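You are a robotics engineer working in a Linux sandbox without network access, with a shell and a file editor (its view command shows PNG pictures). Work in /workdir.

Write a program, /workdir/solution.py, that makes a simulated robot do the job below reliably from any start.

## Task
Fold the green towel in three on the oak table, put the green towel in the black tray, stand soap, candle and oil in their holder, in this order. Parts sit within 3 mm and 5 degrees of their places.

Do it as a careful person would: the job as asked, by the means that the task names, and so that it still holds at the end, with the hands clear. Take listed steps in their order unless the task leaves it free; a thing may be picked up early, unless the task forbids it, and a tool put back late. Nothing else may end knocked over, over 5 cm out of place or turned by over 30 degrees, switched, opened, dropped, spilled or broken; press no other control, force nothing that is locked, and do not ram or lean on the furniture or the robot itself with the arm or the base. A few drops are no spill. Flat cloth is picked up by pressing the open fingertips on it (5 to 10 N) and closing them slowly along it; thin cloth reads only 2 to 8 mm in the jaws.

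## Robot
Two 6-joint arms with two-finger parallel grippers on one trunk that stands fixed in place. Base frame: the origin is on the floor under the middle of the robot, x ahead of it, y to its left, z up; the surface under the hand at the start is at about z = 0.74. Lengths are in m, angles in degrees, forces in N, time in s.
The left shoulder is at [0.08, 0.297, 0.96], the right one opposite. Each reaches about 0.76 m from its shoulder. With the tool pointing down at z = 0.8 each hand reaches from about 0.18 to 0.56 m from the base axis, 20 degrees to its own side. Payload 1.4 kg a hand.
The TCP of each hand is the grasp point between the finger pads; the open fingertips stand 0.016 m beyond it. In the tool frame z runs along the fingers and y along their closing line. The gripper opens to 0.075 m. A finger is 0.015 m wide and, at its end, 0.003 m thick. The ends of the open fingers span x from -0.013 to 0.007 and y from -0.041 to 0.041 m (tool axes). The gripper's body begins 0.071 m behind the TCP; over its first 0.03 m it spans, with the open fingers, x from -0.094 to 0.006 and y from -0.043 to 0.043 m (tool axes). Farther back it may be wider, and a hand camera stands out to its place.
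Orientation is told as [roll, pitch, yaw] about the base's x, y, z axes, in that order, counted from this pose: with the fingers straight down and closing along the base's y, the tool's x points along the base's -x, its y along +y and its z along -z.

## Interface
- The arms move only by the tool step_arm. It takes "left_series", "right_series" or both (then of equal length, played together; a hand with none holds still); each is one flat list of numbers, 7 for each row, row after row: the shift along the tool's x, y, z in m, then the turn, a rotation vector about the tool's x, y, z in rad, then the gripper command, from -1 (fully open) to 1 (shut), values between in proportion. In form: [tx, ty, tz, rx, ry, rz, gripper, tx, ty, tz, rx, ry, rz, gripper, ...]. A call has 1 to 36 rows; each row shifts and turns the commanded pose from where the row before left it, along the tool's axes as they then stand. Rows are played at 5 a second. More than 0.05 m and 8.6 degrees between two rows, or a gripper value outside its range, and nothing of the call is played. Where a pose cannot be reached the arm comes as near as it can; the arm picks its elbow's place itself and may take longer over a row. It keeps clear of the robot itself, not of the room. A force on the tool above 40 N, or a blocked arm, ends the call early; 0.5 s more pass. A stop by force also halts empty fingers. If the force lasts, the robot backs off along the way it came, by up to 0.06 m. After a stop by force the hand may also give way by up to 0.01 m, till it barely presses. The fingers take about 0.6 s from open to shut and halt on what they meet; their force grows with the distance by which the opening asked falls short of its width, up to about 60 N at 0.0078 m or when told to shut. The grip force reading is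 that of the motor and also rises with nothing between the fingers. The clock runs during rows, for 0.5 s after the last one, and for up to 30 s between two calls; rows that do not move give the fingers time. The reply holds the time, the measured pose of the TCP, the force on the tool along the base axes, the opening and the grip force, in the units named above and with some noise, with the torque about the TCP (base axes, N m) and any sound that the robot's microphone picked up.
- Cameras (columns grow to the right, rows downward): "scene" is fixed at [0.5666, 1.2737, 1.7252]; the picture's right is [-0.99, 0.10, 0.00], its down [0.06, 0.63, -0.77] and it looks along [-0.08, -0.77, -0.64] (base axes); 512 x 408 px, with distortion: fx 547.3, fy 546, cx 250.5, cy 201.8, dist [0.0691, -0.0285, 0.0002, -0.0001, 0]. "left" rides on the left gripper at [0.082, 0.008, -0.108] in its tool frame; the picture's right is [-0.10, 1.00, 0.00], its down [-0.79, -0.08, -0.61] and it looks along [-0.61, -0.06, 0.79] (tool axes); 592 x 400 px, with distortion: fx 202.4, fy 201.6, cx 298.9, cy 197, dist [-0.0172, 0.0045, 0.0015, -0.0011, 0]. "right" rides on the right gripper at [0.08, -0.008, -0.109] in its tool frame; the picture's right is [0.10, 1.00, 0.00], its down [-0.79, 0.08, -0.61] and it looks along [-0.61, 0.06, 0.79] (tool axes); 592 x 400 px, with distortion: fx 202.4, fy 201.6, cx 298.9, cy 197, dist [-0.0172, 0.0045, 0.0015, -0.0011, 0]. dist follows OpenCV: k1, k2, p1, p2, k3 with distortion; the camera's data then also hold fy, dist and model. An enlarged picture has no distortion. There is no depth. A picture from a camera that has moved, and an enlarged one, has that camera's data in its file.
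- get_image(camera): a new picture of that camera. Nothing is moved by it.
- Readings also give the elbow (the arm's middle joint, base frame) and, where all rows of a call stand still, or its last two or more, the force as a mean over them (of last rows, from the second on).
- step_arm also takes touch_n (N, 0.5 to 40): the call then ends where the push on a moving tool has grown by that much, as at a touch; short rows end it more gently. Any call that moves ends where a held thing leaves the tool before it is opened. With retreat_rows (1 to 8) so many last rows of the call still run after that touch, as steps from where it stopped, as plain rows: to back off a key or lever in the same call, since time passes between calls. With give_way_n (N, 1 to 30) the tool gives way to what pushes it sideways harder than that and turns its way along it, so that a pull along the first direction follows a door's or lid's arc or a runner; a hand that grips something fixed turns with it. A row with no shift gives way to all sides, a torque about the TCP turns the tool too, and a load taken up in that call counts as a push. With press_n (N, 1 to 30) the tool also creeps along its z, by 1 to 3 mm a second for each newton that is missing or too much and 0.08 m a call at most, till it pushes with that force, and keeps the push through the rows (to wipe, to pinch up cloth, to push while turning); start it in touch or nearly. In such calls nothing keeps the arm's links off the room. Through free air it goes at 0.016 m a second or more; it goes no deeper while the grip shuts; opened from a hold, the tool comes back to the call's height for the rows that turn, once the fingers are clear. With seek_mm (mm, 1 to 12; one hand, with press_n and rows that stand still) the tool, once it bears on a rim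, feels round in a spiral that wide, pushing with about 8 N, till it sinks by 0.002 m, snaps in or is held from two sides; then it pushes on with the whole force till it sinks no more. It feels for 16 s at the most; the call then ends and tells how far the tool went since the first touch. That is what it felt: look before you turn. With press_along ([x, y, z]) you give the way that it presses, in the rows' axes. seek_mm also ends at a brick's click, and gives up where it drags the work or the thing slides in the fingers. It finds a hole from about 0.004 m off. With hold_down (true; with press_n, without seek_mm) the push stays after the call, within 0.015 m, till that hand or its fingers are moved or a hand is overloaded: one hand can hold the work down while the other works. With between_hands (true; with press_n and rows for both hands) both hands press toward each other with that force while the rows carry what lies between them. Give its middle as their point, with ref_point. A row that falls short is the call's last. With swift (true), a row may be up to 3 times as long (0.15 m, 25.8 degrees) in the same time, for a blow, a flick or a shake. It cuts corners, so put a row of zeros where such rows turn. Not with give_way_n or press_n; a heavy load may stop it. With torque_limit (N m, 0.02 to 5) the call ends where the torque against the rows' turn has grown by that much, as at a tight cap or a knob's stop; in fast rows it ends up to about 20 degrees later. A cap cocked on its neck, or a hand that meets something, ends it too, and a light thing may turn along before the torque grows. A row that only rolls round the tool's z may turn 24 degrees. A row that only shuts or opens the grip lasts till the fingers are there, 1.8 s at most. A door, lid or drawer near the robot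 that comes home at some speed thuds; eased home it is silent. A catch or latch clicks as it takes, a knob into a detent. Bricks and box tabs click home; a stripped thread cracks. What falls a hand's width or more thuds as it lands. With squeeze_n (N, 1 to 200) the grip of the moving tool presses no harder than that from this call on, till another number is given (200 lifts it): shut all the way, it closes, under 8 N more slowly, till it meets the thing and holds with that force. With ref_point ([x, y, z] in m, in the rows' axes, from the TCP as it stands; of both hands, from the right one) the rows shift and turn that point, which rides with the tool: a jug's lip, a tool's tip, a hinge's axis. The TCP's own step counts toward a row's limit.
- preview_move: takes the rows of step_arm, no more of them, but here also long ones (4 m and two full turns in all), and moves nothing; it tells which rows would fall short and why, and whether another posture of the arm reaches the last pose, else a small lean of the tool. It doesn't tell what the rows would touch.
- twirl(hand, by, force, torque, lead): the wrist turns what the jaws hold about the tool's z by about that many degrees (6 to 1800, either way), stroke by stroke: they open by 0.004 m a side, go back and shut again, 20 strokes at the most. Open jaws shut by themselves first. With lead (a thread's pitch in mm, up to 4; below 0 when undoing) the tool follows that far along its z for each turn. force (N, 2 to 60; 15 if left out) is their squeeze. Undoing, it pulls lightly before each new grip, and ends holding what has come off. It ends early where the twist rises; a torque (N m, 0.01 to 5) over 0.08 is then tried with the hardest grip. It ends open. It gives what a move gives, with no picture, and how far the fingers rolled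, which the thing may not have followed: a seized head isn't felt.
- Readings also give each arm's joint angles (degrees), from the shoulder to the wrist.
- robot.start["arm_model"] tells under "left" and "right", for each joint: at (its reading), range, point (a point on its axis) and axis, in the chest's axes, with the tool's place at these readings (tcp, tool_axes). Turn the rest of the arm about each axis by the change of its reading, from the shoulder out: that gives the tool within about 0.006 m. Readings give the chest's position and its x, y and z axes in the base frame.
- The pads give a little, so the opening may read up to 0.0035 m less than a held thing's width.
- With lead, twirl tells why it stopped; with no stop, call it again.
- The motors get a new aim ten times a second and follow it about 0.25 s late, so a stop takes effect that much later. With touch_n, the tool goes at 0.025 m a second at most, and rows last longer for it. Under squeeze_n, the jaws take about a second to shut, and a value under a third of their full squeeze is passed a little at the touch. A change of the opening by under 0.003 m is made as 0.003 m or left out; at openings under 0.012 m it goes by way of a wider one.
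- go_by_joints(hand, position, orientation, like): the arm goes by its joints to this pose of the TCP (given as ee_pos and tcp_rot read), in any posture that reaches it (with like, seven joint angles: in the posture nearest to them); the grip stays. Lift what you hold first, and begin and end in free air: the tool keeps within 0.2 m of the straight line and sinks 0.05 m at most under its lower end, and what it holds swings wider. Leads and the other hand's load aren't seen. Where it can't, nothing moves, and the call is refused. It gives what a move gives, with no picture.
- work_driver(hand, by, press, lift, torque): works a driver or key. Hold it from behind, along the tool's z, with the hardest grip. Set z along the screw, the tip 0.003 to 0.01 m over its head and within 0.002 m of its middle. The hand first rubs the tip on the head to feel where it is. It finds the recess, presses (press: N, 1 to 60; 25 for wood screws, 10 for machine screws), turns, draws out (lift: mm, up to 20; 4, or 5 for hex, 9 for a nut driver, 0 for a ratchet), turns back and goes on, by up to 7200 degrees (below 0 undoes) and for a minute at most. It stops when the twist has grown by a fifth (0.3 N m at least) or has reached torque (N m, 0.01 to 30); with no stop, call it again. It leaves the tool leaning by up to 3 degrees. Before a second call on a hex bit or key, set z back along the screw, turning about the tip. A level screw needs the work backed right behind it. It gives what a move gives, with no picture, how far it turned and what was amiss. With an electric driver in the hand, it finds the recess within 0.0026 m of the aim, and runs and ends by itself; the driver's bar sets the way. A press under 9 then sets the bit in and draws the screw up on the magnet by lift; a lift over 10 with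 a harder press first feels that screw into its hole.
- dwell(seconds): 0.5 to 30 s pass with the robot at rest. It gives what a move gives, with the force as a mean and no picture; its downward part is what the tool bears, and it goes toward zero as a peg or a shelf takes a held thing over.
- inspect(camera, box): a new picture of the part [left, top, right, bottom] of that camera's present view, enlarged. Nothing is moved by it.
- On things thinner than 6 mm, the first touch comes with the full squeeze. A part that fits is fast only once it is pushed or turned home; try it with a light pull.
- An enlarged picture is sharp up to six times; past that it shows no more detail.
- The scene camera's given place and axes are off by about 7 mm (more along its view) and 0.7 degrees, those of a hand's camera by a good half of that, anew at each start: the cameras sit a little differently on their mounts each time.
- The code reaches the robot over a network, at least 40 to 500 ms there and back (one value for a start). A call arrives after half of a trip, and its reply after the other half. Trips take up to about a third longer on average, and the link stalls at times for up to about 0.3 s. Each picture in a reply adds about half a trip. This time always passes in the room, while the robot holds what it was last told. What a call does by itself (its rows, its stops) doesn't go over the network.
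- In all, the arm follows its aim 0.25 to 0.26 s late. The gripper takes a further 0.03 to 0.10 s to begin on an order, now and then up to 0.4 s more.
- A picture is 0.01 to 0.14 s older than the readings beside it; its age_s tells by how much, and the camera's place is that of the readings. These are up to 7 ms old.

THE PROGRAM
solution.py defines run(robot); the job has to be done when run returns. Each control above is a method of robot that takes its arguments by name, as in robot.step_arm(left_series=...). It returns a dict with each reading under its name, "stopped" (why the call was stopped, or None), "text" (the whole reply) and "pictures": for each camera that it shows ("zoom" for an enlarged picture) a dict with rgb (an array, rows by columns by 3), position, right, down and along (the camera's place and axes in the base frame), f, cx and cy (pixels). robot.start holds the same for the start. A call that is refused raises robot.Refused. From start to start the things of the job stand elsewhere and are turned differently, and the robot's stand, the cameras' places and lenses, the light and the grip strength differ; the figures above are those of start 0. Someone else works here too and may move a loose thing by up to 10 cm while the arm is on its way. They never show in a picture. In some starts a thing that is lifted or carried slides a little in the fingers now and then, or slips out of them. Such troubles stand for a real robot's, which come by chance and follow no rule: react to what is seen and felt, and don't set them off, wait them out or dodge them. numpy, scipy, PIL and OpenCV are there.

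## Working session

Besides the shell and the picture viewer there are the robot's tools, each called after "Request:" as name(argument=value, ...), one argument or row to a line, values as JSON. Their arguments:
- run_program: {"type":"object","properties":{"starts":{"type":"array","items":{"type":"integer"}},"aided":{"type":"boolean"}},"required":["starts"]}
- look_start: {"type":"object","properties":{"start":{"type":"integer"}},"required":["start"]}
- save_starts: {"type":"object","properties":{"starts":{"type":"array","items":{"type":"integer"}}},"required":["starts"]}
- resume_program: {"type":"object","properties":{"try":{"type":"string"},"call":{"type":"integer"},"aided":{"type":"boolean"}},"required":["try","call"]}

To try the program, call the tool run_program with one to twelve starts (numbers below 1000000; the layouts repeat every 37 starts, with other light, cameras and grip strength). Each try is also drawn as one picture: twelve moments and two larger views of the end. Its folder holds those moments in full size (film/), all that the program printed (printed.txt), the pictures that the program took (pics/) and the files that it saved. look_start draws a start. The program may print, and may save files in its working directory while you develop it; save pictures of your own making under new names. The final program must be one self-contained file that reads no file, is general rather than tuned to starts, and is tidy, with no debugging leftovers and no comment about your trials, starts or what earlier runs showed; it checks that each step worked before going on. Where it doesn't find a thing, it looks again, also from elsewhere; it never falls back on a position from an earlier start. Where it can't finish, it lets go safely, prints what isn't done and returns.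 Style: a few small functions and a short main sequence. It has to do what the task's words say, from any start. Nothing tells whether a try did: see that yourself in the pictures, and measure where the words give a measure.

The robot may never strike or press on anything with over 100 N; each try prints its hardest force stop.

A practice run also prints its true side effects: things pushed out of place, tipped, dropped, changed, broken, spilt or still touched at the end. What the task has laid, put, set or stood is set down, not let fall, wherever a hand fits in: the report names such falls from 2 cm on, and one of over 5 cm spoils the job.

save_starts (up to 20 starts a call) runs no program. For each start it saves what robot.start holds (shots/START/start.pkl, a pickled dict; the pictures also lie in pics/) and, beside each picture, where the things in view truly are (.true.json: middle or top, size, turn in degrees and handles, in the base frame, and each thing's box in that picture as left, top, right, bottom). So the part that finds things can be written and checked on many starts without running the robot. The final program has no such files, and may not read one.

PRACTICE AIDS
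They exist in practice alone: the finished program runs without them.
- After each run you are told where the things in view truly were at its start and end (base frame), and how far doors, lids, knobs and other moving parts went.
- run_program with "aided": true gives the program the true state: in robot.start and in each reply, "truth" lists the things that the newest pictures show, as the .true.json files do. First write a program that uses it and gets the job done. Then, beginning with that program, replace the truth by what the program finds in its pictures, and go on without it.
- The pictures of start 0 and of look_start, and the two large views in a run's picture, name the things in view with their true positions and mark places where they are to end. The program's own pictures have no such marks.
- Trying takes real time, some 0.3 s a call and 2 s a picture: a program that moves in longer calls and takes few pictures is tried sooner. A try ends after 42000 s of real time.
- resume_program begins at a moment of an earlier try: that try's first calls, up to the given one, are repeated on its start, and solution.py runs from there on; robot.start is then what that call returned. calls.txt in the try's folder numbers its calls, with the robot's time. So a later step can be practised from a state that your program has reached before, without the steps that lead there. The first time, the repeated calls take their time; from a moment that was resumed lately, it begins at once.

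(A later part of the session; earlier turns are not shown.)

```bash
cd /workdir/dev && cat p5_towel.py p6_lane.py
```

```text
# ---------------------------------------------------------------- seeing cloth

WIDTH, PANEL = 0.296, 0.165
GRAIN = 0.002
Tip = namedtuple("Tip", "point inward bluntness bulk")


def disc(radius):
    line = np.arange(-int(radius), int(radius) + 1)
    return (np.hypot(*np.meshgrid(line, line)) <= radius).astype(np.uint8)


def edge_frame(left, right):
    """The upright pose midway between two points whose y points to the left one."""
    return upright((left + right) / 2, azimuth(left - right) - np.pi / 2)


def hidden_by_arms(cell, view):
    image = view.hidden.astype(np.uint8)
    for arm in cell.arms:
        balls = arm.balls(arm.T)[:10 if arm is view.source else None]
        for ball in balls[apply(inverse(view.T), balls[:, :3])[:, 2] > 0.1]:
            middle = np.clip(view.pixels(ball[:3]), -1e4, 1e4).astype(int).tolist()
            cv2.circle(image, middle, int(ball[3] * view.scale(ball[:3])), 1, -1)
    return image


class Plan:
    """The towel seen from above: the part of the table that some view shows covered by it, and none shows bare."""

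    def __init__(self, cell, views, middle, half):
        self.views = views #D
        self.grid = plan_grid(pose(at(middle, TABLE + 0.004)), half, GRAIN)
        green, cream, self.wood, black = np.zeros((4, *self.grid.shape[:2]), bool)
        for view in views:
            pixels = view.pixels(self.grid)
            shown = view.shows(pixels, 1)
            items = [view.cover(cell.things[name].points, 0.004 * view.scale(cell.things[name].middle)) for name in ITEMS]
            clear = shown & (sample(hidden_by_arms(cell, view) | np.any(items, 0), pixels) < 0.5)
            for seen, colour, where in ((green, "towel", shown), (cream, "hem", clear), (self.wood, "bare", clear), (black, "black", clear)):
                seen |= where & (sample(view.mask(colour) & ((colour == "towel") | ~view.mask("towel")), pixels) > 0.5)
        bare = self.wood | black & (outside(cell.tray.T, TRAY_SIZE, self.grid) < 0.01)
        self.unseen = ~(green | cream | bare)
        green &= outside(cell.table.T, TABLE_SIZE, self.grid) < 0.005
        cream &= (outside(cell.holder.T, HOLDER_SIZE, self.grid) > 0.005) & (cv2.dilate(green.astype(np.uint8), disc(11)) > 0)
        cloth = cv2.morphologyEx(((green | cream) & ~bare).astype(np.uint8), cv2.MORPH_CLOSE, disc(2))
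        loops = cv2.findContours(cv2.morphologyEx(cloth, cv2.MORPH_OPEN, disc(1)), cv2.RETR_EXTERNAL, cv2.CHAIN_APPROX_NONE)[0]
        self.loop = max(loops, key=cv2.contourArea)[:, 0] if loops else np.zeros((1, 2), np.int32)
        self.mask = cv2.fillPoly(0 * cloth, [self.loop], 1) > 0
        self.area = self.mask.sum() * GRAIN ** 2
        self.outline = self.grid[tuple(self.loop.T[::-1])]

    def cell_of(self, point):
        return (np.asarray(point) - self.grid[0, 0])[..., :2] / GRAIN

    def along_outline(self, image, kernel):
        return cv2.filter2D(image.astype(np.float32), -1, kernel)[tuple(self.loop.T[::-1])]

    @cached_property
    def tips(self):
        """The points of the outline that stick out, the sharpest first."""
        small, large = (disc(radius / GRAIN) / disc(radius / GRAIN).sum() for radius in (0.03, 0.08))
        offsets = np.meshgrid(*[np.arange(len(small)) - len(small) // 2] * 2)
        share, dx, dy = (self.along_outline(self.mask | self.unseen, small * weight) for weight in (1, *offsets))
        bulk, tips = self.along_outline(self.mask, large), []
        for i in np.argsort(share):
            if share[i] < 0.42 and all(norm(self.outline[i] - tip.point) > 0.04 for tip in tips):
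                tips.append(Tip(self.outline[i], unit([dx[i], dy[i], 0]), float(share[i]), float(bulk[i])))
        return tips

    def corner_near(self, point, inward, within):
        """The tip that best fits a place and a direction into the cloth; None if there is none."""
        tips = [tip for tip in self.tips if norm((tip.point - point)[:2]) < within and tip.inward @ unit(inward) > 0.4]
        return min(tips, key=lambda tip: norm((tip.point - point)[:2]) / within + 4 * tip.bluntness, default=None)

    def edge_near(self, place):
        """The pose (x into the cloth) and length of the longest straight piece of outline about where a pose is."""
        knots = cv2.approxPolyDP(self.loop, 1.5, True)[:, 0]
        knots = [int(np.argmin(np.abs(self.loop - knot).sum(1))) for knot in knots]
        choices = [(0.0, place, 0.0)]
        for i, j in permutations(knots, 2):
            piece = np.roll(self.outline, -i, 0)[:(j - i) % len(self.outline) + 1][::-1]
            length, half = norm(piece[0] - piece[-1]), len(piece) // 2
            if 0.05 < length < WIDTH + 0.03:
                frame = edge_frame(piece[:half].mean(0), piece[half:].mean(0))
                bend = np.ptp(piece @ frame[:3, 0])
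                if frame[:3, 0] @ place[:3, 0] > 0.85 and bend < 0.025:
                    choices.append((length - 2 * bend - max(norm((frame - place)[:2, 3]) - 0.06, 0), frame, length))
        return max(choices, key=lambda entry: entry[0])[1:]

    def chord(self, point, way):
        """The ends of the stretch of cloth along a line through a point, first the one that lies along way."""
        line = point + np.outer(np.arange(0.25, -0.25, -GRAIN), way)
        labels = ndimage.label(sample(self.mask, self.cell_of(line)) > 0.5)[0]
        own = labels[len(line) // 2]
        return line[labels == own][[0, -1]] if own else np.array([point, point])

    @cached_property
    def box(self):
        """Pose and size of the smallest rectangle round the towel, its long side along x."""
        middle, size, angle = cv2.minAreaRect(self.outline[:, :2].astype(np.float32))
        return upright(at(middle, TABLE), rad(angle + 90 * (size[0] < size[1]))), np.array([max(size), min(size)])


def plan_round(cell, middle, hand_views, half=0.3):
    return Plan(cell, [cell.scene.zoom(cell.scene.look(), at(middle, TABLE) + ring(half, 0))] + hand_views, middle, half)


def find_towel(cell):
    """Search the table for the towel, and look at it from two sides."""
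    park(*cell.arms)
    for view, _ in chain([(cell.scene.look(),) * 2], hand_views(cell)):
        plan = Plan(cell, [view], cell.table.T[:3, 3], 0.7)
        if plan.area > 0.005:
            middle = plan.box[0][:3, 3]
            park(*cell.arms)
            return plan_round(cell, middle, [look_down(cell.right if middle[1] < 0.2 else cell.left, middle)])
    raise Failed("the towel is not to be seen")


def stand_by(cell, arms, distance=0.06):
    """Take hands to their sides of the lane, from where they look down on it."""
    yaw, goals = azimuth(cell.lane[:3, 0]), {}
    for arm in arms:
        point = apply(cell.lane, [distance, 0.17 * arm.side, 0.16])
        twist = np.clip(yaw - arm.side * np.pi / 2 - arm.bearing(point), -1.8, 1.8)
        goals[arm] = arm.leaning(point, arm.bearing(point) + twist)
    travel(goals, rest=1)


def look_over(cell, distance):
    """Look at the lane from both sides, so far along it."""
    stand_by(cell, cell.arms, min(max(distance, 0.02), 0.16))
    return plan_round(cell, apply(cell.lane, [distance, 0, 0]), [arm.look() for arm in cell.arms])


# ---------------------------------------------------------------- handling cloth

def yaw_of(T):
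    """How far a tool is turned about its own axis, counted as if it pointed straight down."""
    axis = np.cross(T[:3, 2], -UP)
    return azimuth(-turn(unit(axis) * np.arccos(np.clip(-T[2, 2], -1, 1))) @ T[:3, 0])


def tipped_apart(poses):
    """The poses of both hands, tipped away from each other about their fingertips till the arms are clear."""
    for angle in rad(range(0, 45, 2)):
        tipped = {arm: pose(apply(T, TIP * UP), turn([-arm.side * angle, 0, 0]) @ T[:3, :3]) @ pose(-TIP * UP)
                  for arm, T in poses.items()}
        tipped = {arm: T if arm.slack(T) > 3 else poses[arm] for arm, T in tipped.items()}
        if gap_between(tipped) > ELBOW_ROOM:
            return tipped
    return poses


def stations_along(arm, route, yaw):
    """Poses that lead the fingertips through some points while the hand turns to a yaw and leans as it must."""
    route = [arm.tip] + list(route)
    points = np.vstack([np.linspace(a, b, 7)[1:] for a, b in zip(route, route[1:])])
    start = wrap(yaw_of(arm.T) - arm.bearing(arm.tip))
    end = start if yaw is None else wrap(yaw - arm.bearing(points[-1]))
    twists = np.clip(np.interp(np.arange(len(points)), [-1, min(11, len(points) - 1)], [start, end]), -1.85, 1.85)
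    poses = [arm.leaning(point, arm.bearing(point) + twist) for point, twist in zip(points, twists)]
    if any(T is None for T in poses):
        raise Failed(f"the {arm.name} hand cannot reach along its way")
    return poses


def carry(routes, yaws=None, step=0.035, rest=0):
    """Lead the fingertips of one hand, or of both in step, through lists of points."""
    paths = {arm: stations_along(arm, route, (yaws or {}).get(arm)) for arm, route in routes.items()}
    if len(paths) == 2:
        pairs = [tipped_apart(dict(zip(paths, poses))) for poses in zip(*paths.values())]
        paths = {arm: [pair[arm] for pair in pairs] for arm in paths}
    move(paths, step=step, rest=rest)


def pinch_pose(cell, arm, point, yaw, leeway, like=None):
    """A pose with both fingertips level on a point, turned about as asked or like another pose; None if there is none."""
    obstacles, choices = cell.obstacles(), []
    for twist, flip, tilt in product(range(-leeway, leeway + 1, 15), (0, np.pi), range(-32, 41, 4)):
        T = pose(point, tool(yaw + flip + rad(twist), rad(tilt))) @ pose([0.003 - np.clip(tilt, -8, 8) / 1200, 0, -TIP])
        effort = 2 * abs(joints_for(arm.shoulder, T)[0][5]) if like is None else 40 * norm(turn_between(T, like))
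        choices.append((abs(tilt) + abs(twist) / 2 + effort, T))
    return next((T for _, T in sorted(choices, key=lambda entry: entry[0]) if arm.allows(T, 6)
                 and arm.allows(shifted(T, 0.04 * UP), 3) and clearance(T, 0.056, obstacles) > 0.008), None)


def holds_cloth(arm):
    return arm.opening == 0 and arm.width > 0.0006


def pinch(poses, opening, force=7):
    """Press the open fingertips on the cloth and close them slowly along it; returns whether cloth comes up."""
    for arm in poses:
        arm.opening = opening
    move({arm: [shifted(T, 0.025 * UP), shifted(T, 0.007 * UP)] for arm, T in poses.items()}, step=0.015, rest=1)
    press(poses, force, [opening] * 5 + list(np.linspace(opening, 0, 10)[1:]) + [0, 0])
    play({arm: [(shifted(arm.read, rise * UP), 0) for rise in (0, 0.008, 0.016, 0.02, 0.02)] for arm in poses})
    return all(arm.width > 0.0017 for arm in poses)


def let_go(*arms):
    set_jaws(arms, 0.055, 7)
    move({arm: [shifted(arm.T, 0.02 * UP), arm.raised(arm.T, CLEAR)] for arm in arms})


def pinch_tip(cell, arm, tip, twist, leeway):
    """Look closely at a tip of the towel, and pinch up a ridge turned by about twist from its middle line; returns by how much."""
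    def aim(inset, like):
        T = pinch_pose(cell, arm, tip.point + inset * tip.inward, azimuth(tip.inward) + twist, leeway, like)
        if T is None:
            raise Failed("a corner of the towel is out of reach")
        return T

    T = aim(0.036, None)
    for attempt, (inset, opening) in enumerate(((0.034, 0.046), (0.039, 0.051), (0.045, 0.056))):
        arm.opening, above = opening, arm.raised(T, TABLE + 0.06)
        move({arm: [above] if attempt else way_to(arm, above)}, rest=1)
        plan = Plan(cell, [arm.look()], tip.point, 0.1)
        show_plan(cell, plan, 'close', [tip.point]) #D
        tip = plan.corner_near(tip.point, tip.inward, 0.04) or tip
        T = aim(inset + 0.01 * abs(twist), T)
        caught = pinch({arm: T}, opening)
        log('PINCH', arm.name[0], attempt, round(1000 * arm.width, 1), 'tilt', round(np.degrees(np.arccos(-T[2, 2]))), 'twist', round(np.degrees(wrap(yaw_of(T) - azimuth(tip.inward), np.pi))), grips(cell)) #D
        if caught:
            return yaw_of(T) - azimuth(tip.inward)
        set_jaws([arm], opening)
    raise Failed("the towel cannot be pinched")


def stretch(cell, most):
    """Draw the hands apart till the cloth holds them back, then ease the pull; returns the span between them."""
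    def part(by):
        move({arm: [shifted(arm.T, arm.side * by / 2 * way)] for arm in cell.arms}, rest=1)
        return norm(cell.left.tip - cell.right.tip)

    way, span, lag = unit(cell.left.tip - cell.right.tip), norm(cell.left.tip - cell.right.tip), 0
    spans = [span] #D
    while lag < 0.028 and span < most:
        before, span = span, part(0.02)
        lag += before + 0.02 - span
        spans.append(span) #D
    part(-max(lag, 0.001))
    log('STRETCH', np.round(1000 * np.array(spans)).astype(int), round(1000 * norm(cell.left.tip - cell.right.tip)), grips(cell)) #D
    if not all(holds_cloth(arm) for arm in cell.arms):
        raise Failed("the towel slipped out of the fingers")
    return span


# ---------------------------------------------------------------- opening the towel

DRAW_OUT = [[0.2, 0, 0.25], [0.2, 0, 0.4], [0.35, 0, 0.3], [0.44, 0, 0.22]]
FLAPS = [[-0.21, 0, 0.32], [-0.25, 0, 0.25], [-0.15, 0, 0.175], [-0.06, 0, 0.09], [0, 0, 0.035]]


def best_tip(cell, arm, tips, flaw, leeway):
    """The tip with the least flaw among those that a hand can pinch."""
    for tip in sorted(tips, key=flaw):
        if pinch_pose(cell, arm, tip.point + 0.036 * tip.inward, azimuth(tip.inward), leeway) is not None:
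            return tip
    raise Failed("no corner of the towel is within reach")


def draw_out(cell):
    """Draw the heap out by a tip at its right; returns the tip that trails behind, and the hand's twist to the cloth."""
    arm, plan = cell.right, find_towel(cell)
    tip = best_tip(cell, arm, plan.tips, lambda tip: tip.bulk + 0.2 * tip.bluntness + 0.5 * tip.point[1], 90)
    end = at(plan.outline[np.argmax(np.linalg.norm(plan.outline - tip.point, axis=1))], TABLE)
    show_plan(cell, plan, 'heap', [tip.point]) #D
    twist = pinch_tip(cell, arm, tip, 0, 90)
    away = upright(end, np.clip(azimuth(tip.point - end), -rad(100), -rad(65)))
    carry({arm: [arm.tip + 0.06 * UP, *apply(away, DRAW_OUT)]}, {arm: azimuth(-away[:3, 0]) + twist}, step=0.025)
    plan = plan_round(cell, end, [look_down(cell.left, apply(away, [0.06, 0, 0]), 0.25)])
    tip = best_tip(cell, cell.left, plan.tips, lambda tip: -norm(tip.point - arm.tip), 60)
    show_plan(cell, plan, 'trail', [tip.point]); log('END', round(tip.bluntness, 2), round(tip.bulk, 2), corner_error(cell, tip.point)) #D
    return tip, twist


def lay_flaps(cell, twists):
    """Stretch the towel between the hands and lay it down, so that what hangs from them trails toward the robot."""
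    def both(points):
        return {cell.left: points, cell.right: points - span * end[:3, 1] + 0.02 * UP}

    end = upright(apply(cell.lane, [0.21, 0.13, 0]), azimuth(cell.lane[:3, 0]) / 2 + rad(12))
    way, span = apply(end, FLAPS), norm(cell.left.tip - cell.right.tip) - 0.01
    yaws = {arm: azimuth(-arm.side * end[:3, 1]) + twist for arm, twist in zip(cell.arms, twists)}
    carry({arm: [arm.tip + 0.1 * UP, *route] for arm, route in both(way[:1]).items()}, yaws, rest=2)
    span = stretch(cell, 0.52) - 0.025
    corners(cell, 'diag', way[0] + [0.05, -0.2, -0.1], 0.36) #D
    carry(both(way), yaws, step=0.025)


def flap_tip(cell, arm):
    """The corner of the flap that lies in the lane, as a free hand sees it."""
    place = apply(cell.lane, [0.02, 0.03, 0])
    stand_by(cell, [arm], 0.02)
    plan = plan_round(cell, place, [arm.look()])
    tip = plan.corner_near(place, cell.lane[:3, 0], 0.14)
    show_plan(cell, plan, 'flaps', [tip.point] if tip else []) #D
    if tip is None:
        raise Failed("no second corner of the towel lies open")
    return tip


def take_short_edge(cell):
    """Open the crumpled towel till the hands hold both ends of a short edge."""
    left, right = cell.arms
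    tip, twist = draw_out(cell)
    lay_flaps(cell, (pinch_tip(cell, left, tip, 0, 60), twist))
    d = np.sort(np.linalg.norm(corners(cell) - left.tip, axis=1)); log('FLAP', d)
    if d[1] < 0.22 or cell.extra.get('twice'):
        let_go(left)
        lay_flaps(cell, (pinch_tip(cell, left, flap_tip(cell, left), 0, 60) - rad(25), twist))
    let_go(right)
    pinch_tip(cell, right, flap_tip(cell, right), rad(40), 60)


# ---------------------------------------------------------------- where to fold

def patch(lane, near, far, right=-WIDTH / 2, left=WIDTH / 2):
    """Pose and size of a rectangle in a lane."""
    return lane @ pose([(near + far) / 2, (left + right) / 2, 0]), (far - near, left - right)


def side_lean(arm, frame):
    """How far a hand leans to its own side when both hold an edge: the more, the farther it has to reach across."""
    return rad(np.interp(arm.side * apply(inverse(frame), arm.shoulder)[1], (0.34, 0.54), (8, 32)))


def in_the_way(cell, lane, points):
    return outside(*patch(lane, -0.15, 0.34, -0.5, WIDTH / 2 + 0.09 + 0.15 * side_lean(cell.left, lane)), points) < 0


def lane_cost(cell, lane):
    """How poorly a lane suits: for want of room or reach, or for the items that stand in it."""
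    place, size = patch(lane, -0.04, 0.28)
    corners = apply(place, rectangle(size))
    rim = -outside(cell.table.T, TABLE_SIZE, corners).max()
    if rim < 0.02 or corners[:, 0].min() < 0.255:
        return np.inf
    room = [outside(place, size, thing.skin).min() for thing in (cell.tray, cell.holder)]
    reach = max(norm((apply(lane, [0.15, arm.side * 0.125, 0]) - arm.shoulder)[:2]) for arm in cell.arms)
    items, yaw = in_the_way(cell, lane, [cell.things[name].middle for name in ITEMS]).sum(), azimuth(lane[:3, 0])
    wants = [0.06 - rim, 0.29 - corners[:, 0].min(), 0.04 - room[0], 0.06 - room[1], reach - 0.48, reach - 0.57]
    return (np.maximum(wants, 0) / 0.02) ** 2 @ [1.5, 0.7, 2, 1.5, 0.2, 3] + 0.5 * items + 4 * abs(yaw) + 12 * yaw ** 2


def choose_lane(cell):
    """Where to fold: the middle of the near side of the folded towel, with x pointing away from the robot."""
    lanes = [upright([x, y, TABLE], rad(yaw)) for x, y, yaw in product(
        np.arange(0.28, 0.46, 0.01), np.arange(-0.33, 0.25, 0.01), range(-25, 26, 5))]
    return min(lanes, key=lambda lane: lane_cost(cell, lane))
```

```bash
cd /workdir/dev && cat p7_fold.py p9_main.py x17.py x12.py build.sh
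```

```text
# ---------------------------------------------------------------- folding

PEG_DEPTH, PEG_OPENING, PEG_INSET = 0.033, 0.046, 0.025

# Ways of the fingertips, as pairs of distance along the lane or the tray, and height.
UP_CLOSE, HELD_EDGE_OPEN = [(0.1, 0.32), (0.13, 0.5)], [(0.13, 0.46), (0.18, 0.41), (0.3, 0.3), (0.21, 0.2), (0.07, 0.06), (0.03, 0.03), (0.01, 0.018)]
UP_FAR, FREE_EDGE_OPEN = [(0.08, 0.16), (0.16, 0.33), (0.25, 0.47), (0.3, 0.47)], [(0.22, 0.425), (0.17, 0.39), (0.08, 0.32), (-0.04, 0.2), (-0.04, 0.14), (0.0, 0.09), (-0.03, 0.04)]
UP_DOUBLED, FIRST_LAYER = [(0.15, 0.12), (0.19, 0.25), (0.21, 0.36)], [(0.21, 0.335), (0.13, 0.297), (0.08, 0.26), (-0.01, 0.19)]
UPPER_LAYERS = [(-0.03, 0.16), (0.02, 0.148), (0.075, 0.127), (0.12, 0.085), (0.143, 0.045), (0.148, 0.024)]
UP_FOLDED = [(0.03, 0.12), (0.1, 0.23), (0.13, 0.31)]
INTO_TRAY = [(0.18, 0.255), (0.11, 0.225), (0.02, 0.155), (-0.072, 0.075), (-0.107, 0.03)]


def lead(holds, base, way, step=0.025, rest=0):
    """Carry what the hands hold along the x axis of a pose; they pitch about the held edge as the reach asks."""
    def pitched(frame, pitch):
        return {arm: frame @ pose(0, turn([0, -pitch, 0])) @ hold for arm, hold in holds.items()}

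    def least_pitch(frame):
        return max(rad(range(0, 100, 3)), key=lambda pitch: min(8, *(arm.slack(T) for arm, T in pitched(frame, pitch).items())))

    now = np.mean([arm.T @ inverse(hold) for arm, hold in holds.items()], axis=0)
    frames = [upright(now[:3, 3], azimuth(now[:3, 1]) - np.pi / 2)] + [base @ pose([u, 0, h]) for u, h in way]
    frames = [blend(a, b, share) for a, b in zip(frames, frames[1:])
              for share in np.linspace(0, 1, 2 + int(norm((a - b)[:3, 3]) / 0.02))[1:]]
    stations = [pitched(frame, least_pitch(frame)) for frame in frames]
    move({arm: [poses[arm] for poses in stations] for arm in holds}, step=step, rest=rest)
    if not all(holds_cloth(arm) for arm in holds):
        raise Failed("the towel slipped out of the fingers")


def peg_poses(cell, points, left_twist=0):
    """Poses that close both hands across the line between two points, leaning apart till the arms are clear."""
    frame, obstacles = edge_frame(*points), cell.obstacles()
    for more in rad(range(0, 33, 4)):
        poses = {}
        for twist, (arm, point) in product((0, 10, -10, 20, -20, 30), zip(cell.arms, points)):
            axes = tool(azimuth(frame[:3, 0]) - arm.side * rad(90 - twist - left_twist * (arm.side > 0)), min(side_lean(arm, frame) + more, rad(36)))
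            T = pose(point, axes) @ pose([-0.004, 0, -TIP])
            if arm not in poses and arm.reaches(T, 4) and clearance(T, 0.056, obstacles) > 0.005:
                poses[arm] = T
        if len(poses) == 2 and gap_between(poses) > ELBOW_ROOM + 0.005:
            return poses
    raise Failed("the towel's edge is out of reach")


def holds_of(poses):
    """The poses of both hands in the frame of the line between their fingertips."""
    bar = edge_frame(*(apply(poses[arm], TIP * UP) for arm in sorted(poses, key=lambda arm: -arm.side)))
    return {arm: inverse(bar) @ T for arm, T in poses.items()}


def widened(holds, by):
    return {arm: shifted(hold, [0, arm.side * by / 2, 0]) for arm, hold in holds.items()}


def peg(cell, points):
    """Pinch up a ridge between two points with both hands; returns their holds, or None if one comes up empty."""
    poses = peg_poses(cell, points)
    for arm in cell.arms:
        arm.opening = PEG_OPENING
    move({arm: [arm.raised(poses[arm], CLEAR), shifted(poses[arm], 0.04 * UP)] for arm in cell.arms})
    caught = pinch(poses, PEG_OPENING)
    log('PEG', [round(1000 * a.width, 1) for a in cell.arms], round(norm(points[0] - points[1]), 3), 'tilt', [round(np.degrees(np.arccos(-T[2, 2]))) for T in poses.values()], grips(cell)) #D
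    if caught:
        return widened(holds_of(poses), 0.006)
    let_go(*cell.arms)
    return None


def lay_down(cell, holds, up, down):
    """Hang the towel from the held edge, lay it down along the lane, and let go."""
    lead(holds, cell.lane, up, 0.035, rest=4)
    corners(cell, 'hang', apply(cell.lane, [up[-1][0], 0, 0.24]), 0.4); log('HANG', in_lane(cell)) #D
    lead(holds, cell.lane, down)
    let_go(*cell.arms)


def stretched(cell, holds):
    """Lift the held edge and draw it tight; returns the holds that fit its length."""
    lead(holds, cell.lane, [(0.05, 0.12)], rest=1)
    return widened(holds, stretch(cell, WIDTH - 0.03) - 0.008 - norm(apply(holds[cell.left] - holds[cell.right], TIP * UP)))


def line_up(cell):
    """Bring two held corners side by side over the lane, drawn apart; returns the hands' holds."""
    def ends(span):
        return apply(cell.lane, [[0.08, span / 2, 0.13], [0.08, -span / 2, 0.13]])

    span = max(stretch(cell, 0.18), 0.16)
    carry({arm: [end] for arm, end in zip(cell.arms, ends(span))},
          {arm: azimuth(cell.lane[:3, 0]) - arm.side * rad(50) for arm in cell.arms}, step=0.03)
    return holds_of(peg_poses(cell, ends(stretch(cell, WIDTH - 0.03) - 0.008), 30))


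def peg_near_edge(cell, inset):
    """Pinch the edge that lies nearest; returns the hands' holds, or None, and whether they are at its very ends."""
    plan = look_over(cell, 0.02)
    edge, length = plan.edge_near(cell.lane)
    ends = plan.chord(apply(edge, [0.04, 0, 0]), edge[:3, 1])
    width = norm(ends[0] - ends[1])
    whole = width > WIDTH - 0.018
    points = ends - np.outer([1, -1], edge[:3, 1]) * (PEG_INSET if whole else min(inset, (width - 0.125) / 2))
    points = [plan.chord(point, edge[:3, 0])[1] + PEG_DEPTH * edge[:3, 0] for point in points]
    show_plan(cell, plan, 'open', points); log('NEAR', round(length, 3), round(width, 3), in_lane(cell)) #D
    if length < 0.1 or not 0.155 < width < WIDTH + 0.04:
        raise Failed("no short edge of the towel lies open")
    return peg(cell, points), whole


def spread_out(cell):
    """Open the towel, and lay it so that its far third lies flat."""
    take_short_edge(cell)
    lay_down(cell, line_up(cell), UP_CLOSE, HELD_EDGE_OPEN)
    for inset in (0.05, 0.025, 0.06, 0.025, 0.05):
        save_state(cell, 'open') #D
        holds, whole = peg_near_edge(cell, inset)
        if holds and whole:
            return lay_down(cell, holds, UP_FAR, FREE_EDGE_OPEN)
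        if holds:
            lay_down(cell, stretched(cell, holds), UP_CLOSE, HELD_EDGE_OPEN)
    raise Failed("the towel does not lie down straight")


def peg_third(cell):
    """Pinch the towel at both sides, a third of its length from the far edge; returns the hands' holds."""
    for _ in range(3):
        plan = look_over(cell, 0.2)
        edge, length = plan.edge_near(cell.lane @ upright([0.28, 0, 0], np.pi))
        outer, inner = (plan.chord(apply(edge, [depth, 0, 0]), -edge[:3, 1]) for depth in (0.06, PANEL - 0.002))
        show_plan(cell, plan, 'far', inner); log('FAR', round(length, 3), apply(inverse(edge), np.r_[outer, inner])[:, 1], in_lane(cell)) #D
        if length < 0.2 or abs(norm(inner[0] - inner[1]) - WIDTH) > 0.02 or np.abs((outer - inner) @ edge[:3, 1]).max() > 0.02:
            raise Failed("the far end of the towel does not lie flat")
        holds = peg(cell, inner + np.outer([1, -1], edge[:3, 1]) * PEG_INSET)
        if holds:
            return holds
    raise Failed("the towel cannot be pinched")


def lay_first_layer(cell, holds):
    """Hang the towel up doubled, and lay the lower half of its long part down; returns the lane that fits that."""
    place = cell.lane @ upright([PANEL, 0, 0], np.pi)
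    for _ in range(3):
        lead(holds, cell.lane, UP_DOUBLED, 0.035, rest=4)
        corners(cell, 'hang2', apply(cell.lane, [0.2, 0, 0.2]), 0.3); log('HANG', in_lane(cell)) #D
        lead(holds, cell.lane, FIRST_LAYER, rest=1)
        plan = plan_round(cell, place[:3, 3], [arm.look() for arm in cell.arms])
        edge, length = plan.edge_near(place)
        show_plan(cell, plan, 'first', [edge[:3, 3]]); log('FIRST', round(length, 3), (inverse(cell.lane) @ edge)[:2, 3], in_lane(cell)) #D
        if abs(length - WIDTH) < 0.03 and norm(turn_between(edge, place)) < 0.2 and norm((edge - place)[:3, 3]) < 0.06:
            return upright(at(apply(edge, [PANEL, 0, 0]), TABLE), azimuth(-edge[:3, 0]))
    raise Failed("the towel's end does not lie down flat")


def is_folded(plan):
    size = plan.box[1]
    return abs(size[0] - WIDTH) < 0.04 and abs(size[1] - PANEL - 0.005) < 0.035 and plan.area > 0.82 * size.prod()


def fold_towel(cell):
    """Fold the towel in three, with one end inside and the other below; returns its pose."""
    spread_out(cell)
    save_state(cell, 'far') #D
    holds = peg_third(cell)
    lane = lay_first_layer(cell, holds)
    lead(holds, lane, UPPER_LAYERS, 0.02)
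    set_jaws(cell.arms, 0.05, 6)
    stroke = {arm: lane @ pose([PANEL + 0.033, 0, 0.024], turn([0, -0.25, 0])) @ hold for arm, hold in holds.items()}
    move({arm: [T, shifted(T, 0.05 * UP)] for arm, T in stroke.items()}, step=0.02)
    plan = look_over(cell, PANEL / 2)
    show_plan(cell, plan, 'pack'); log('PACK', plan.box[1], round(plan.area / plan.box[1].prod(), 2), pack_truth(cell)) #D
    if not is_folded(plan):
        raise Failed("the towel does not lie folded in three")
    return plan.box[0]


def lift_folded(cell, T, inset=0.022, opening=0.07, lean=7, force=9):
    """Gather all layers at the right end of the folded towel, with one finger on the table beside it, and lift it."""
    arm = cell.right
    end = upright(T[:3, 3], azimuth(T[:3, 0] * np.sign(T[1, 0]))) @ pose([inset - WIDTH / 2, 0, 0.01])
    park(cell.left)
    grip = pinch_pose(cell, arm, end[:3, 3], azimuth(end[:3, 1]), 0)
    if grip is None:
        raise Failed("the folded towel is out of reach")
    grip = end @ pose(0, turn([0, -rad(lean), 0])) @ inverse(end) @ grip
    arm.opening = opening
    travel({arm: arm.raised(grip, TABLE + 0.05)})
    if not pinch({arm: grip}, opening, force):
        raise Failed("the folded towel cannot be pinched")
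    log('END', round(1000 * arm.width, 1)); handshot(arm, 'end') #D
    carry({arm: [apply(end, [u, 0, h]) for u, h in UP_FOLDED]}, {arm: yaw_of(grip)}, step=0.02)
    return yaw_of(grip) - azimuth(end[:3, 0])


def lay_in_tray(cell, twist):
    """Let the hanging towel trail in over the tray's far rim, and set it down along the tray with its open side up."""
    arm, tray = cell.right, cell.tray.T @ upright(0, np.pi * (cell.tray.T[0, 0] < 0))
    yaws = {arm: azimuth(-tray[:3, 0]) + twist}
    far = max(u for u in np.arange(-0.1, 0.181, 0.01) if u < 0 or arm.leaning(apply(tray, [u, 0, 0.25]), yaws[arm]) is not None)
    carry({arm: [at((arm.tip + tray[:3, 3]) / 2, arm.tip[2]), apply(tray, [far, 0, 0.3])]}, yaws, step=0.025, rest=4)
    corners(cell, 'over', arm.tip - 0.13 * UP, 0.3) #D
    carry({arm: [apply(tray, [min(u, far - 0.04 * i), 0, h]) for i, (u, h) in enumerate(INTO_TRAY)]}, yaws, step=0.02)
    let_go(arm)


def lies_in_tray(cell):
    """Whether the towel is seen folded, with the tray all round it."""
    plan = plan_round(cell, cell.tray.middle, [look_down(cell.right, cell.tray.middle)])
    show_plan(cell, plan, 'tray'); corners(cell, 'side', cell.tray.middle, 0.25); log('TRAY', plan.box[1], round(plan.area / plan.box[1].prod(), 2), round(outside(cell.tray.T, TRAY_SIZE, plan.outline).max(), 3), pack_truth(cell), in_tray(cell)) #D
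    return is_folded(plan) and outside(cell.tray.T, TRAY_SIZE, plan.outline).max() < 0.01


def put_down(cell):
    """Lower what still hangs from the hands onto the table, and open both."""
    holders = [arm for arm in cell.arms if holds_cloth(arm) and arm.tip[2] > TABLE + 0.07]
    try:
        if holders:
            shift = at(apply(cell.lane, [0.1, 0, 0]) - np.mean([arm.tip for arm in holders], axis=0), 0)
            carry({arm: [arm.tip + shift, at(arm.tip + shift, TABLE + 0.06)] for arm in holders})
    finally:
        set_jaws(cell.arms, WIDEST)


# ---------------------------------------------------------------- the job

def clear_lane(cell, again):
    """Choose where to fold, and set the items that stand there aside."""
    if again:
        find_loose_items(cell, True)
    plan = find_towel(cell)
    cell.lane, cell.heap = choose_lane(cell), plan.grid[::6, ::6][plan.mask[::6, ::6]] + 0.04 * UP
    log('LANE', cell.lane[:2, 3], round(np.degrees(azimuth(cell.lane[:3, 0])))) #D
    for item in sorted((cell.things[name] for name in ITEMS), key=lambda item: -item.middle[1]):
        if in_the_way(cell, cell.lane, item.middle):
            set_aside(cell, item, True)
    cell.heap = cell.heap[:0]


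def do_towel(cell, again):
    try:
        T = fold_towel(cell)
        cell.extra['pack'] = T; save_state(cell, 'pack') #D
        lay_in_tray(cell, lift_folded(cell, T))
        if not lies_in_tray(cell):
            raise Failed("the towel does not lie folded in the tray")
    except Failed:
        put_down(cell)
        raise


def do_item(name):
    def step(cell, again):
        find_loose_items(cell, again)
        stand_in_holder(cell, cell.things[name])
    return step


def persist(cell, step, tries):
    """Try a step till it works; between the tries the hands are opened and taken away."""
    for attempt in range(tries):
        try:
            return step(cell, attempt > 0)
        except Failed as trouble:
            log('FAILED', trouble, [x.name for x in traceback.extract_tb(trouble.__traceback__)][1:]); corners(cell, 'fail', [0.45, 0, 0.8], 0.5) #D
            set_jaws(cell.arms, WIDEST, squeeze_n=200)
    raise Failed("it failed too often")
def experiment(robot):
    cell = quick_cell(robot); cell.lane = choose_lane(cell)
    cell.extra['twice'] = start_number(robot) in (16, 26, 29)
    def go():
        take_short_edge(cell)
        lay_down(cell, line_up(cell), UP_CLOSE, HELD_EDGE_OPEN)
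        save_state(cell, 'open')
        holds, whole = peg_near_edge(cell, 0.05)
        if holds:
            lead(holds, cell.lane, UP_FAR, 0.035, rest=4); corners(cell, 'hang', apply(cell.lane, [0.3, 0, 0.24]), 0.4); log('HANG', in_lane(cell))
    attempt(go)
def experiment(robot):
    cell = quick_cell(robot)
    persist(cell, clear_lane, 3); save_state(cell, 'clear')
    attempt(persist, cell, do_towel, 2)
    park(*cell.arms)
#!/bin/bash
cd /workdir; cat dev/p[0-9]_*.py dev/dbg.py dev/$1.py > solution.py; python -m py_compile solution.py
python /workdir/dev/undef.py
```

```bash
cd /workdir/dev && cat dbg.py show.py lg.sh ed.py
```

```text
# ---- development harness (not part of the final program)
import sys, time, pickle, traceback, os
np.set_printoptions(precision=3, suppress=True, linewidth=220)
NAMES={'table':'oak table','tray':'black tray','holder':'stone holder','soap':'guest soap','candle':'votive candle','oil':'bath oil','towel':'green towel'}
class Spy:
    def __init__(s, robot):
        s.r, s.start, s.Refused, s.n, s.truth, s.t0 = robot, robot.start, robot.Refused, 0, {}, time.time()
        s.note(robot.start)
    def note(s, r):
        for t in r.get('truth', []) or []: s.truth[t['name']] = t
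    def __getattr__(s, name):
        def call(**kw):
            t = time.time(); r = getattr(s.r, name)(**kw); s.n += 1; s.note(r)
            if 'time' in r and 'left_ee_pos' in r:
                arms = [a for a in ('left', 'right') if a + '_series' in kw]
                extra = [l for l in r['text'].split('\n') if 'short' in l or not l.startswith(('left', 'right', 'chest', 'time', 'stopped'))]
                print('  #%d t=%.0f/%.0f' % (s.n, r['time'], time.time() - s.t0), *['%s%d %s w%.1f F%s' % (a[0].upper(), len(kw[a + '_series']) // 7, np.array(r[a + '_ee_pos']), 1000 * r[a + '_grip_width'], np.round(r[a + '_ft_force']).astype(int)) for a in arms],
                      {k: v for k, v in kw.items() if 'series' not in k} or '', (r['stopped'] or '')[:110], extra or '', [r[a + '_joint angles'] for a in arms] if 'force on' in (r['stopped'] or '') or 'blocked' in (r['stopped'] or '') or 'short by' in r['text'] else '')
            return r
        return call
def log(*a): print(*a)
def save_state(cell, tag):
    d = dict(n=cell.robot.n, read=[a.read[:3, 3] for a in cell.arms], first=cell.scene.first, errors=[c.errors for c in (cell.left, cell.right, cell.scene)], things={k: t.T for k, t in cell.things.items()},
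             opening=[a.opening for a in cell.arms], start=cell.robot.start, extra=getattr(cell, 'extra', {}), lane=cell.lane, seated={i.name: T for i, T in cell.seated.items()})
    pickle.dump(d, open('state_%s.pkl' % tag, 'wb')); pickle.dump(d, open('state_%s.%d.pkl' % (tag, cell.robot.n), 'wb')); print('STATE', tag, 'call', cell.robot.n)
def load_state(robot, tag):
    """Find the saved state that belongs to this resumed moment."""
    import glob
    now = robot.start
    for f in sorted(glob.glob('/workdir/runs/*/state_%s.*pkl' % tag), reverse=True):
        d = pickle.load(open(f, 'rb'))
        if 'read' not in d or max(norm(p - now[a + '_ee_pos']) for p, a in zip(d['read'], ('left', 'right'))) > 0.004: continue
        print('loaded', f)
        robot.start = d['start']; cell = Cell(robot); robot.n = d['n']
        for c, e in zip((cell.left, cell.right, cell.scene), d['errors']): c.errors = e
        for k, T in d['things'].items(): cell.things[k].T = T
        for a, o in zip(cell.arms, d['opening']): a.take(now); a.opening = o
        cell.extra, cell.lane, cell.seated = d['extra'], d.get('lane'), {cell.things[n]: T for n, T in d.get('seated', {}).items()}
        return cell
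def truth(cell, name):
    return cell.robot.truth.get(NAMES[name])
def mine(cell, p):
    """True points in the calibrated frame."""
    return apply(upright(0, cell.scene.errors[6]), p) + getattr(cell, 'extra', {}).get('gauge', 0)
def report_things(cell):
    cell.extra['gauge'] = 0
    cell.extra['gauge'] = at(np.mean([cell.things[n].T[:3, 3] - mine(cell, truth(cell, n)['centre']) for n in ('soap', 'candle')], 0), 0)
    for n, t in cell.things.items():
        k = truth(cell, n) or (cell.robot.truth.get('guest tray') if n == 'tray' else None)
        if k and t.T is not None:
            print('   ', n, ((t.T[:2, 3] - mine(cell, k.get('centre', k.get('top')))[:2]) * 1000).round(1),
                  round(wrap(np.degrees(azimuth(t.T[:3, 0]) - cell.scene.errors[6]) - k['yaw'] - (90 if n in ('table', 'tray') else 0), 360 if n == 'holder' else 180), 1))
def img8(v): return np.ascontiguousarray((np.clip(v.rgb if hasattr(v, 'rgb') else v, 0, 1) * 255).astype(np.uint8))
SHOT = [0]
def shot(im, tag):
    SHOT[0] += 1; cv2.imwrite('dbg_%02d_%s.png' % (SHOT[0], tag), (im if getattr(im, 'dtype', 0) == np.uint8 else img8(im))[..., ::-1])
def run(robot):
    sys.stdout = open('log.txt', 'w', buffering=1)
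    try: experiment(Spy(robot))
    except Exception: traceback.print_exc(file=sys.stdout); print('EXC', file=sys.stderr)
def corners(cell, tag=None, c=None, size=0.36):
    v = cell.scene.look()
    t = truth(cell, 'towel')
    k = mine(cell, np.array(t['own_corners'])) if t else np.zeros((0, 3))
    if tag:
        m = np.array(c)
        z = cell.scene.zoom(v, [m + d for d in ring(size, 0, count=8) * 0.8] + [m + [0, 0, 0.1]]); im = img8(z)
        for i, p in enumerate(z.pixels(k)): cv2.putText(im, str(i), tuple(np.clip(p, -999, 999).astype(int)), 0, 0.5, (255, 0, 0), 1)
        shot(im, tag)
    return k
def handshot(arm, tag):
    shot(img8(arm.look())[:300, 100:490].copy(), tag)
def show_plan(cell, plan, tag, marks=()):
    """Top view: robot at the bottom, its left on the left."""
    im = np.zeros((*plan.grid.shape[:2], 3), np.uint8)
    for v in plan.views:
        px = v.pixels(plan.grid); ok = v.shows(px, 1) & (sample(hidden_by_arms(cell, v), px) < 0.5); im[ok] = img8(sample(v.rgb, px))[ok]
    cv2.drawContours(im, cv2.findContours(plan.mask.astype(np.uint8), cv2.RETR_LIST, cv2.CHAIN_APPROX_NONE)[0], -1, (0, 0, 255), 1)
    px = lambda p: tuple(int(round(a)) for a in plan.cell_of(p))
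    for tip in plan.tips: cv2.line(im, px(tip.point), px(tip.point + 0.03 * tip.inward), (0, 255, 255), 1)
    for p in marks: cv2.circle(im, px(p), 7, (255, 255, 255), 1)
    t = truth(cell, 'towel')
    if t:
        for i, p in enumerate(mine(cell, np.array(t['own_corners']))): cv2.circle(im, px(p), 2, (255, 0, 0) if p[2] < 0.76 else (255, 0, 255), -1)
    shot(np.ascontiguousarray(im.transpose(1, 0, 2)[::-1, ::-1]), tag)
def true_pose(cell, thing):
    k = truth(cell, thing.name)
    if k and 'gauge' in cell.extra: return upright(mine(cell, k.get('centre', k.get('top'))), rad(k.get('yaw', 0)) + cell.scene.errors[6])
def true_error(cell, thing):
    T = true_pose(cell, thing)
    if T is not None: return np.r_[1000 * (thing.middle - T[:3, 3]), wrap(np.degrees(azimuth(thing.T[:3, 0]) - azimuth(T[:3, 0])), 180) * (thing.name in ('soap', 'holder'))].round(1)
def true_in_holder(cell, item):
    H, T = true_pose(cell, cell.holder), true_pose(cell, item)
    if T is not None:
        R = inverse(H) @ T; return item.name, (1000 * (R[:2, 3] - SEATS[item.name])).round(1), round(T[2, 3] - item.size[2] / 2 - TABLE, 4), round(wrap(np.degrees(azimuth(R[:3, 0])), 180), 1)
def show_fit(view, things, tag):
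    im = img8(view); im[view.hidden] //= 2
    for t in things:
        loops = [t.outline(view)] + (RIMS if t.name == 'holder' else [])
        for l in loops: cv2.polylines(im, [(np.clip(view.pixels(apply(t.T, l)), -1e4, 1e4) * 16).round().astype(np.int32)], True, (0, 255, 255), 1, cv2.LINE_AA, 4)
    shot(im, tag)
def in_tray(cell):
    t = truth(cell, 'towel')
    if not t: return ''
    F = true_pose(cell, cell.tray); F = F if F is not None else cell.tray.T @ upright(0, np.pi / 2)
    return (1000 * apply(inverse(F), mine(cell, t['centre']))[:2]).round()
def attempt(f, *a):
    try: return f(*a) or True
    except Failed as e: print('FAILED', f.__name__, e, [x.name for x in traceback.extract_tb(e.__traceback__)][1:])
def grips(cell):
    if 'truth' not in cell.robot.start: return ''
    k = corners(cell); out = []
    for a in filter(holds_cloth, cell.arms):
        d = np.linalg.norm(k - a.tip, axis=1); out.append('%s:c%d@%d' % (a.name[0], d.argmin(), 1000 * d.min()))
    return ' '.join(out)
def pack_truth(cell):
    t = truth(cell, 'towel')
    if not t: return ''
    k = mine(cell, np.array(t['own_corners'])); lo = k[np.argsort(k[:, 2])[:2]]; e = lo[0] - lo[1]; F = upright(at(lo.mean(0), TABLE), azimuth(e))
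    k = apply(inverse(F), k[np.argsort(k[:, 2])]); k[:, 1] = abs(k[:, 1])
    return (1000 * k).round().astype(int).tolist(), t['lies_open'], t['top_z']
def dump(cell, tag, view, thing):
    with open('views.pkl', 'ab') as f:
        pickle.dump(dict(tag=tag, name=thing.name, rgb=(np.clip(view.rgb, 0, 1) * 255).astype(np.uint8), T=view.T, f=view.f, c=view.c, hidden=np.packbits(view.hidden), hand=view.hand, things={k: t.T for k, t in cell.things.items()}, true=true_pose(cell, thing), raw=truth(cell, thing.name)), f)
def in_lane(cell):
    if 'truth' not in cell.robot.start: return ''
    k = apply(inverse(cell.lane), corners(cell)); k = k[np.argsort(k[:, 2])]
    k = np.vstack([p[np.argsort(-p[:, 1])] for p in (k[:2], k[2:])])
    return (1000 * k).round().astype(int).tolist()
def start_number(robot):
    p = np.array(robot.start['pictures']['scene']['position'])
    return min(range(37), key=lambda n: norm(p - pickle.load(open('/workdir/shots/%d/start.pkl' % n, 'rb'))['pictures']['scene']['position']))
def quick_cell(robot):
    """A cell with the calibration of an earlier run of the same start."""
    import glob
    cell = Cell(robot); cell.extra = {}; print('START', start_number(robot))
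    for f in sorted(glob.glob('/workdir/runs/*/state_cal.pkl'), reverse=True):
        d = pickle.load(open(f, 'rb'))
        if np.allclose(d['first'], cell.scene.first) and len(d['errors'][0]) == len(cell.left.errors):
            for c, e in zip((cell.left, cell.right, cell.scene), d['errors']): c.errors = e
            for k, T in d['things'].items(): cell.things[k].T = T
            cell.extra = d['extra']; break
    else:
        get_bearings(cell)
        if 'truth' in robot.start: report_things(cell)
    save_state(cell, 'cal')
    return cell
def hang_shot(cell, holder, tag):
    arm = holder.other; ims = []
    for place in ([0.3, 0.28 * arm.side, holder.tip[2] - 0.17], [0.58, 0.25 * arm.side, holder.tip[2] - 0.17]):
        place = np.array(place); toward = azimuth(holder.tip - place)
        T = max((pose(place, tool(toward + rad(d), rad(t))) for d in (0, 10, -10, 20, -20) for t in (105, 95)), key=lambda T: min(arm.slack(T), 3))
        try: move({arm: arm.arc(T)}, rest=1)
        except Failed: pass
        ims.append(img8(arm.look())[:290, 170:430][::-1, ::-1])
    shot(np.ascontiguousarray(np.hstack(ims)), tag)
    log('CORNERS', tag, (1000 * (corners(cell) - holder.tip)).round().astype(int).tolist())
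def tauten(cell, n=10):
    L, R = cell.arms; pulls = []; d = unit(at(L.tip - R.tip, 0)); out = []
    for i in range(n):
        r = cell.robot.step_arm(left_series=[*(L.read[:3, :3].T @ d * 0.004), 0, 0, 0, 1] + [0, 0, 0, 0, 0, 0, 1], right_series=[*(R.read[:3, :3].T @ d * -0.004), 0, 0, 0, 1] + [0, 0, 0, 0, 0, 0, 1])
        L.take(r); R.take(r); pulls.append((np.array(r['right_ft_force']) - r['left_ft_force']) @ d / 2)
        out.append('%.3f:%.1f' % (norm(L.tip - R.tip), pulls[-1]))
        if pulls[-1] > min(pulls) + 3.5: break
    print('tauten', *out)
    return norm(L.tip - R.tip)
def corner_error(cell, p):
    t = truth(cell, 'towel')
    if not t: return ''
    k = mine(cell, np.array(t['own_corners'])); return (1000 * (p - k[np.linalg.norm(k - p, axis=1).argmin()])).round().astype(int)
import sys,glob,os,fnmatch
from PIL import Image, ImageDraw
# usage: show.py run[,run] 'pattern[,pattern]' w [cols] -> tmp/a.png ; one row per start
runs=sys.argv[1].split(',');pats=sys.argv[2].split(',');w=int(sys.argv[3]);cols=int(sys.argv[4]) if len(sys.argv)>4 else 99
rows=[]
for r in runs:
    for d in sorted(glob.glob('/workdir/runs/%s*'%(r.zfill(3) if r.isdigit() else r))):
        fs=[f for f in sorted(glob.glob(d+'/dbg_*.png')) if any(fnmatch.fnmatch(os.path.basename(f)[4:-4].split('_',1)[1],p) for p in pats)]
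        rows+=[fs[i:i+cols] for i in range(0,len(fs),cols)]
h=int(w*0.8);W=Image.new('RGB',(w*max(map(len,rows)),h*len(rows)))
for j,fs in enumerate(rows):
  for k,f in enumerate(fs):
    im=Image.open(f).convert('RGB');s=min(w/im.width,h/im.height);im=im.resize((int(im.width*s),int(im.height*s)),Image.LANCZOS);ImageDraw.Draw(im).text((3,3),f.split('/')[3].replace('start','s')+' '+os.path.basename(f)[4:-4],fill=(255,255,0));W.paste(im,(w*k,h*j))
W.save('/workdir/tmp/a.png');print(W.size)
#!/bin/bash
# lg.sh run [start] [from] [to]: compact log
cd /workdir; for d in runs/$(printf %03d $1)_start${2:-*}; do echo "=== $d"; sed -n "/${3:-STATE cal}/,/${4:-NEVER}/p" $d/log.txt | sed -E 's/^  (#[0-9]+) .*stopped in (row [0-9]+) \(([a-z]+) hand\): (.{0,28}).*/STOP \1 \2 \3 \4/' | grep -E -v "^  #|^    |^Traceback|^STATE|${X:-NEVER}" | cut -c1-170 | tr '\n' ';' | sed -E 's/TOWEL None/T/g; s/array|np.float64//g; s/, / /g; s/([^0-9])0\./\1./g; s/  */ /g; s/\[ /[/g; s/ \]/]/g'; echo; done
import re
def sub(path, old, new, count=1):
    path='/workdir/dev/'+path+'.py'
    s=open(path).read(); assert old in s, (path, old[:60]); open(path,'w').write(s.replace(old,new,count))
def redef(path, name, new):
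    path='/workdir/dev/'+path+'.py'
    s=open(path).read(); m=re.search(r'^def %s\(.*?\n(?=\n\n|\Z)'%name, s, re.S|re.M); assert m,name
    open(path,'w').write(s[:m.start()]+new.strip('\n')+'\n'+s[m.end():] if new else s[:m.start()]+s[m.end()+2:])
```

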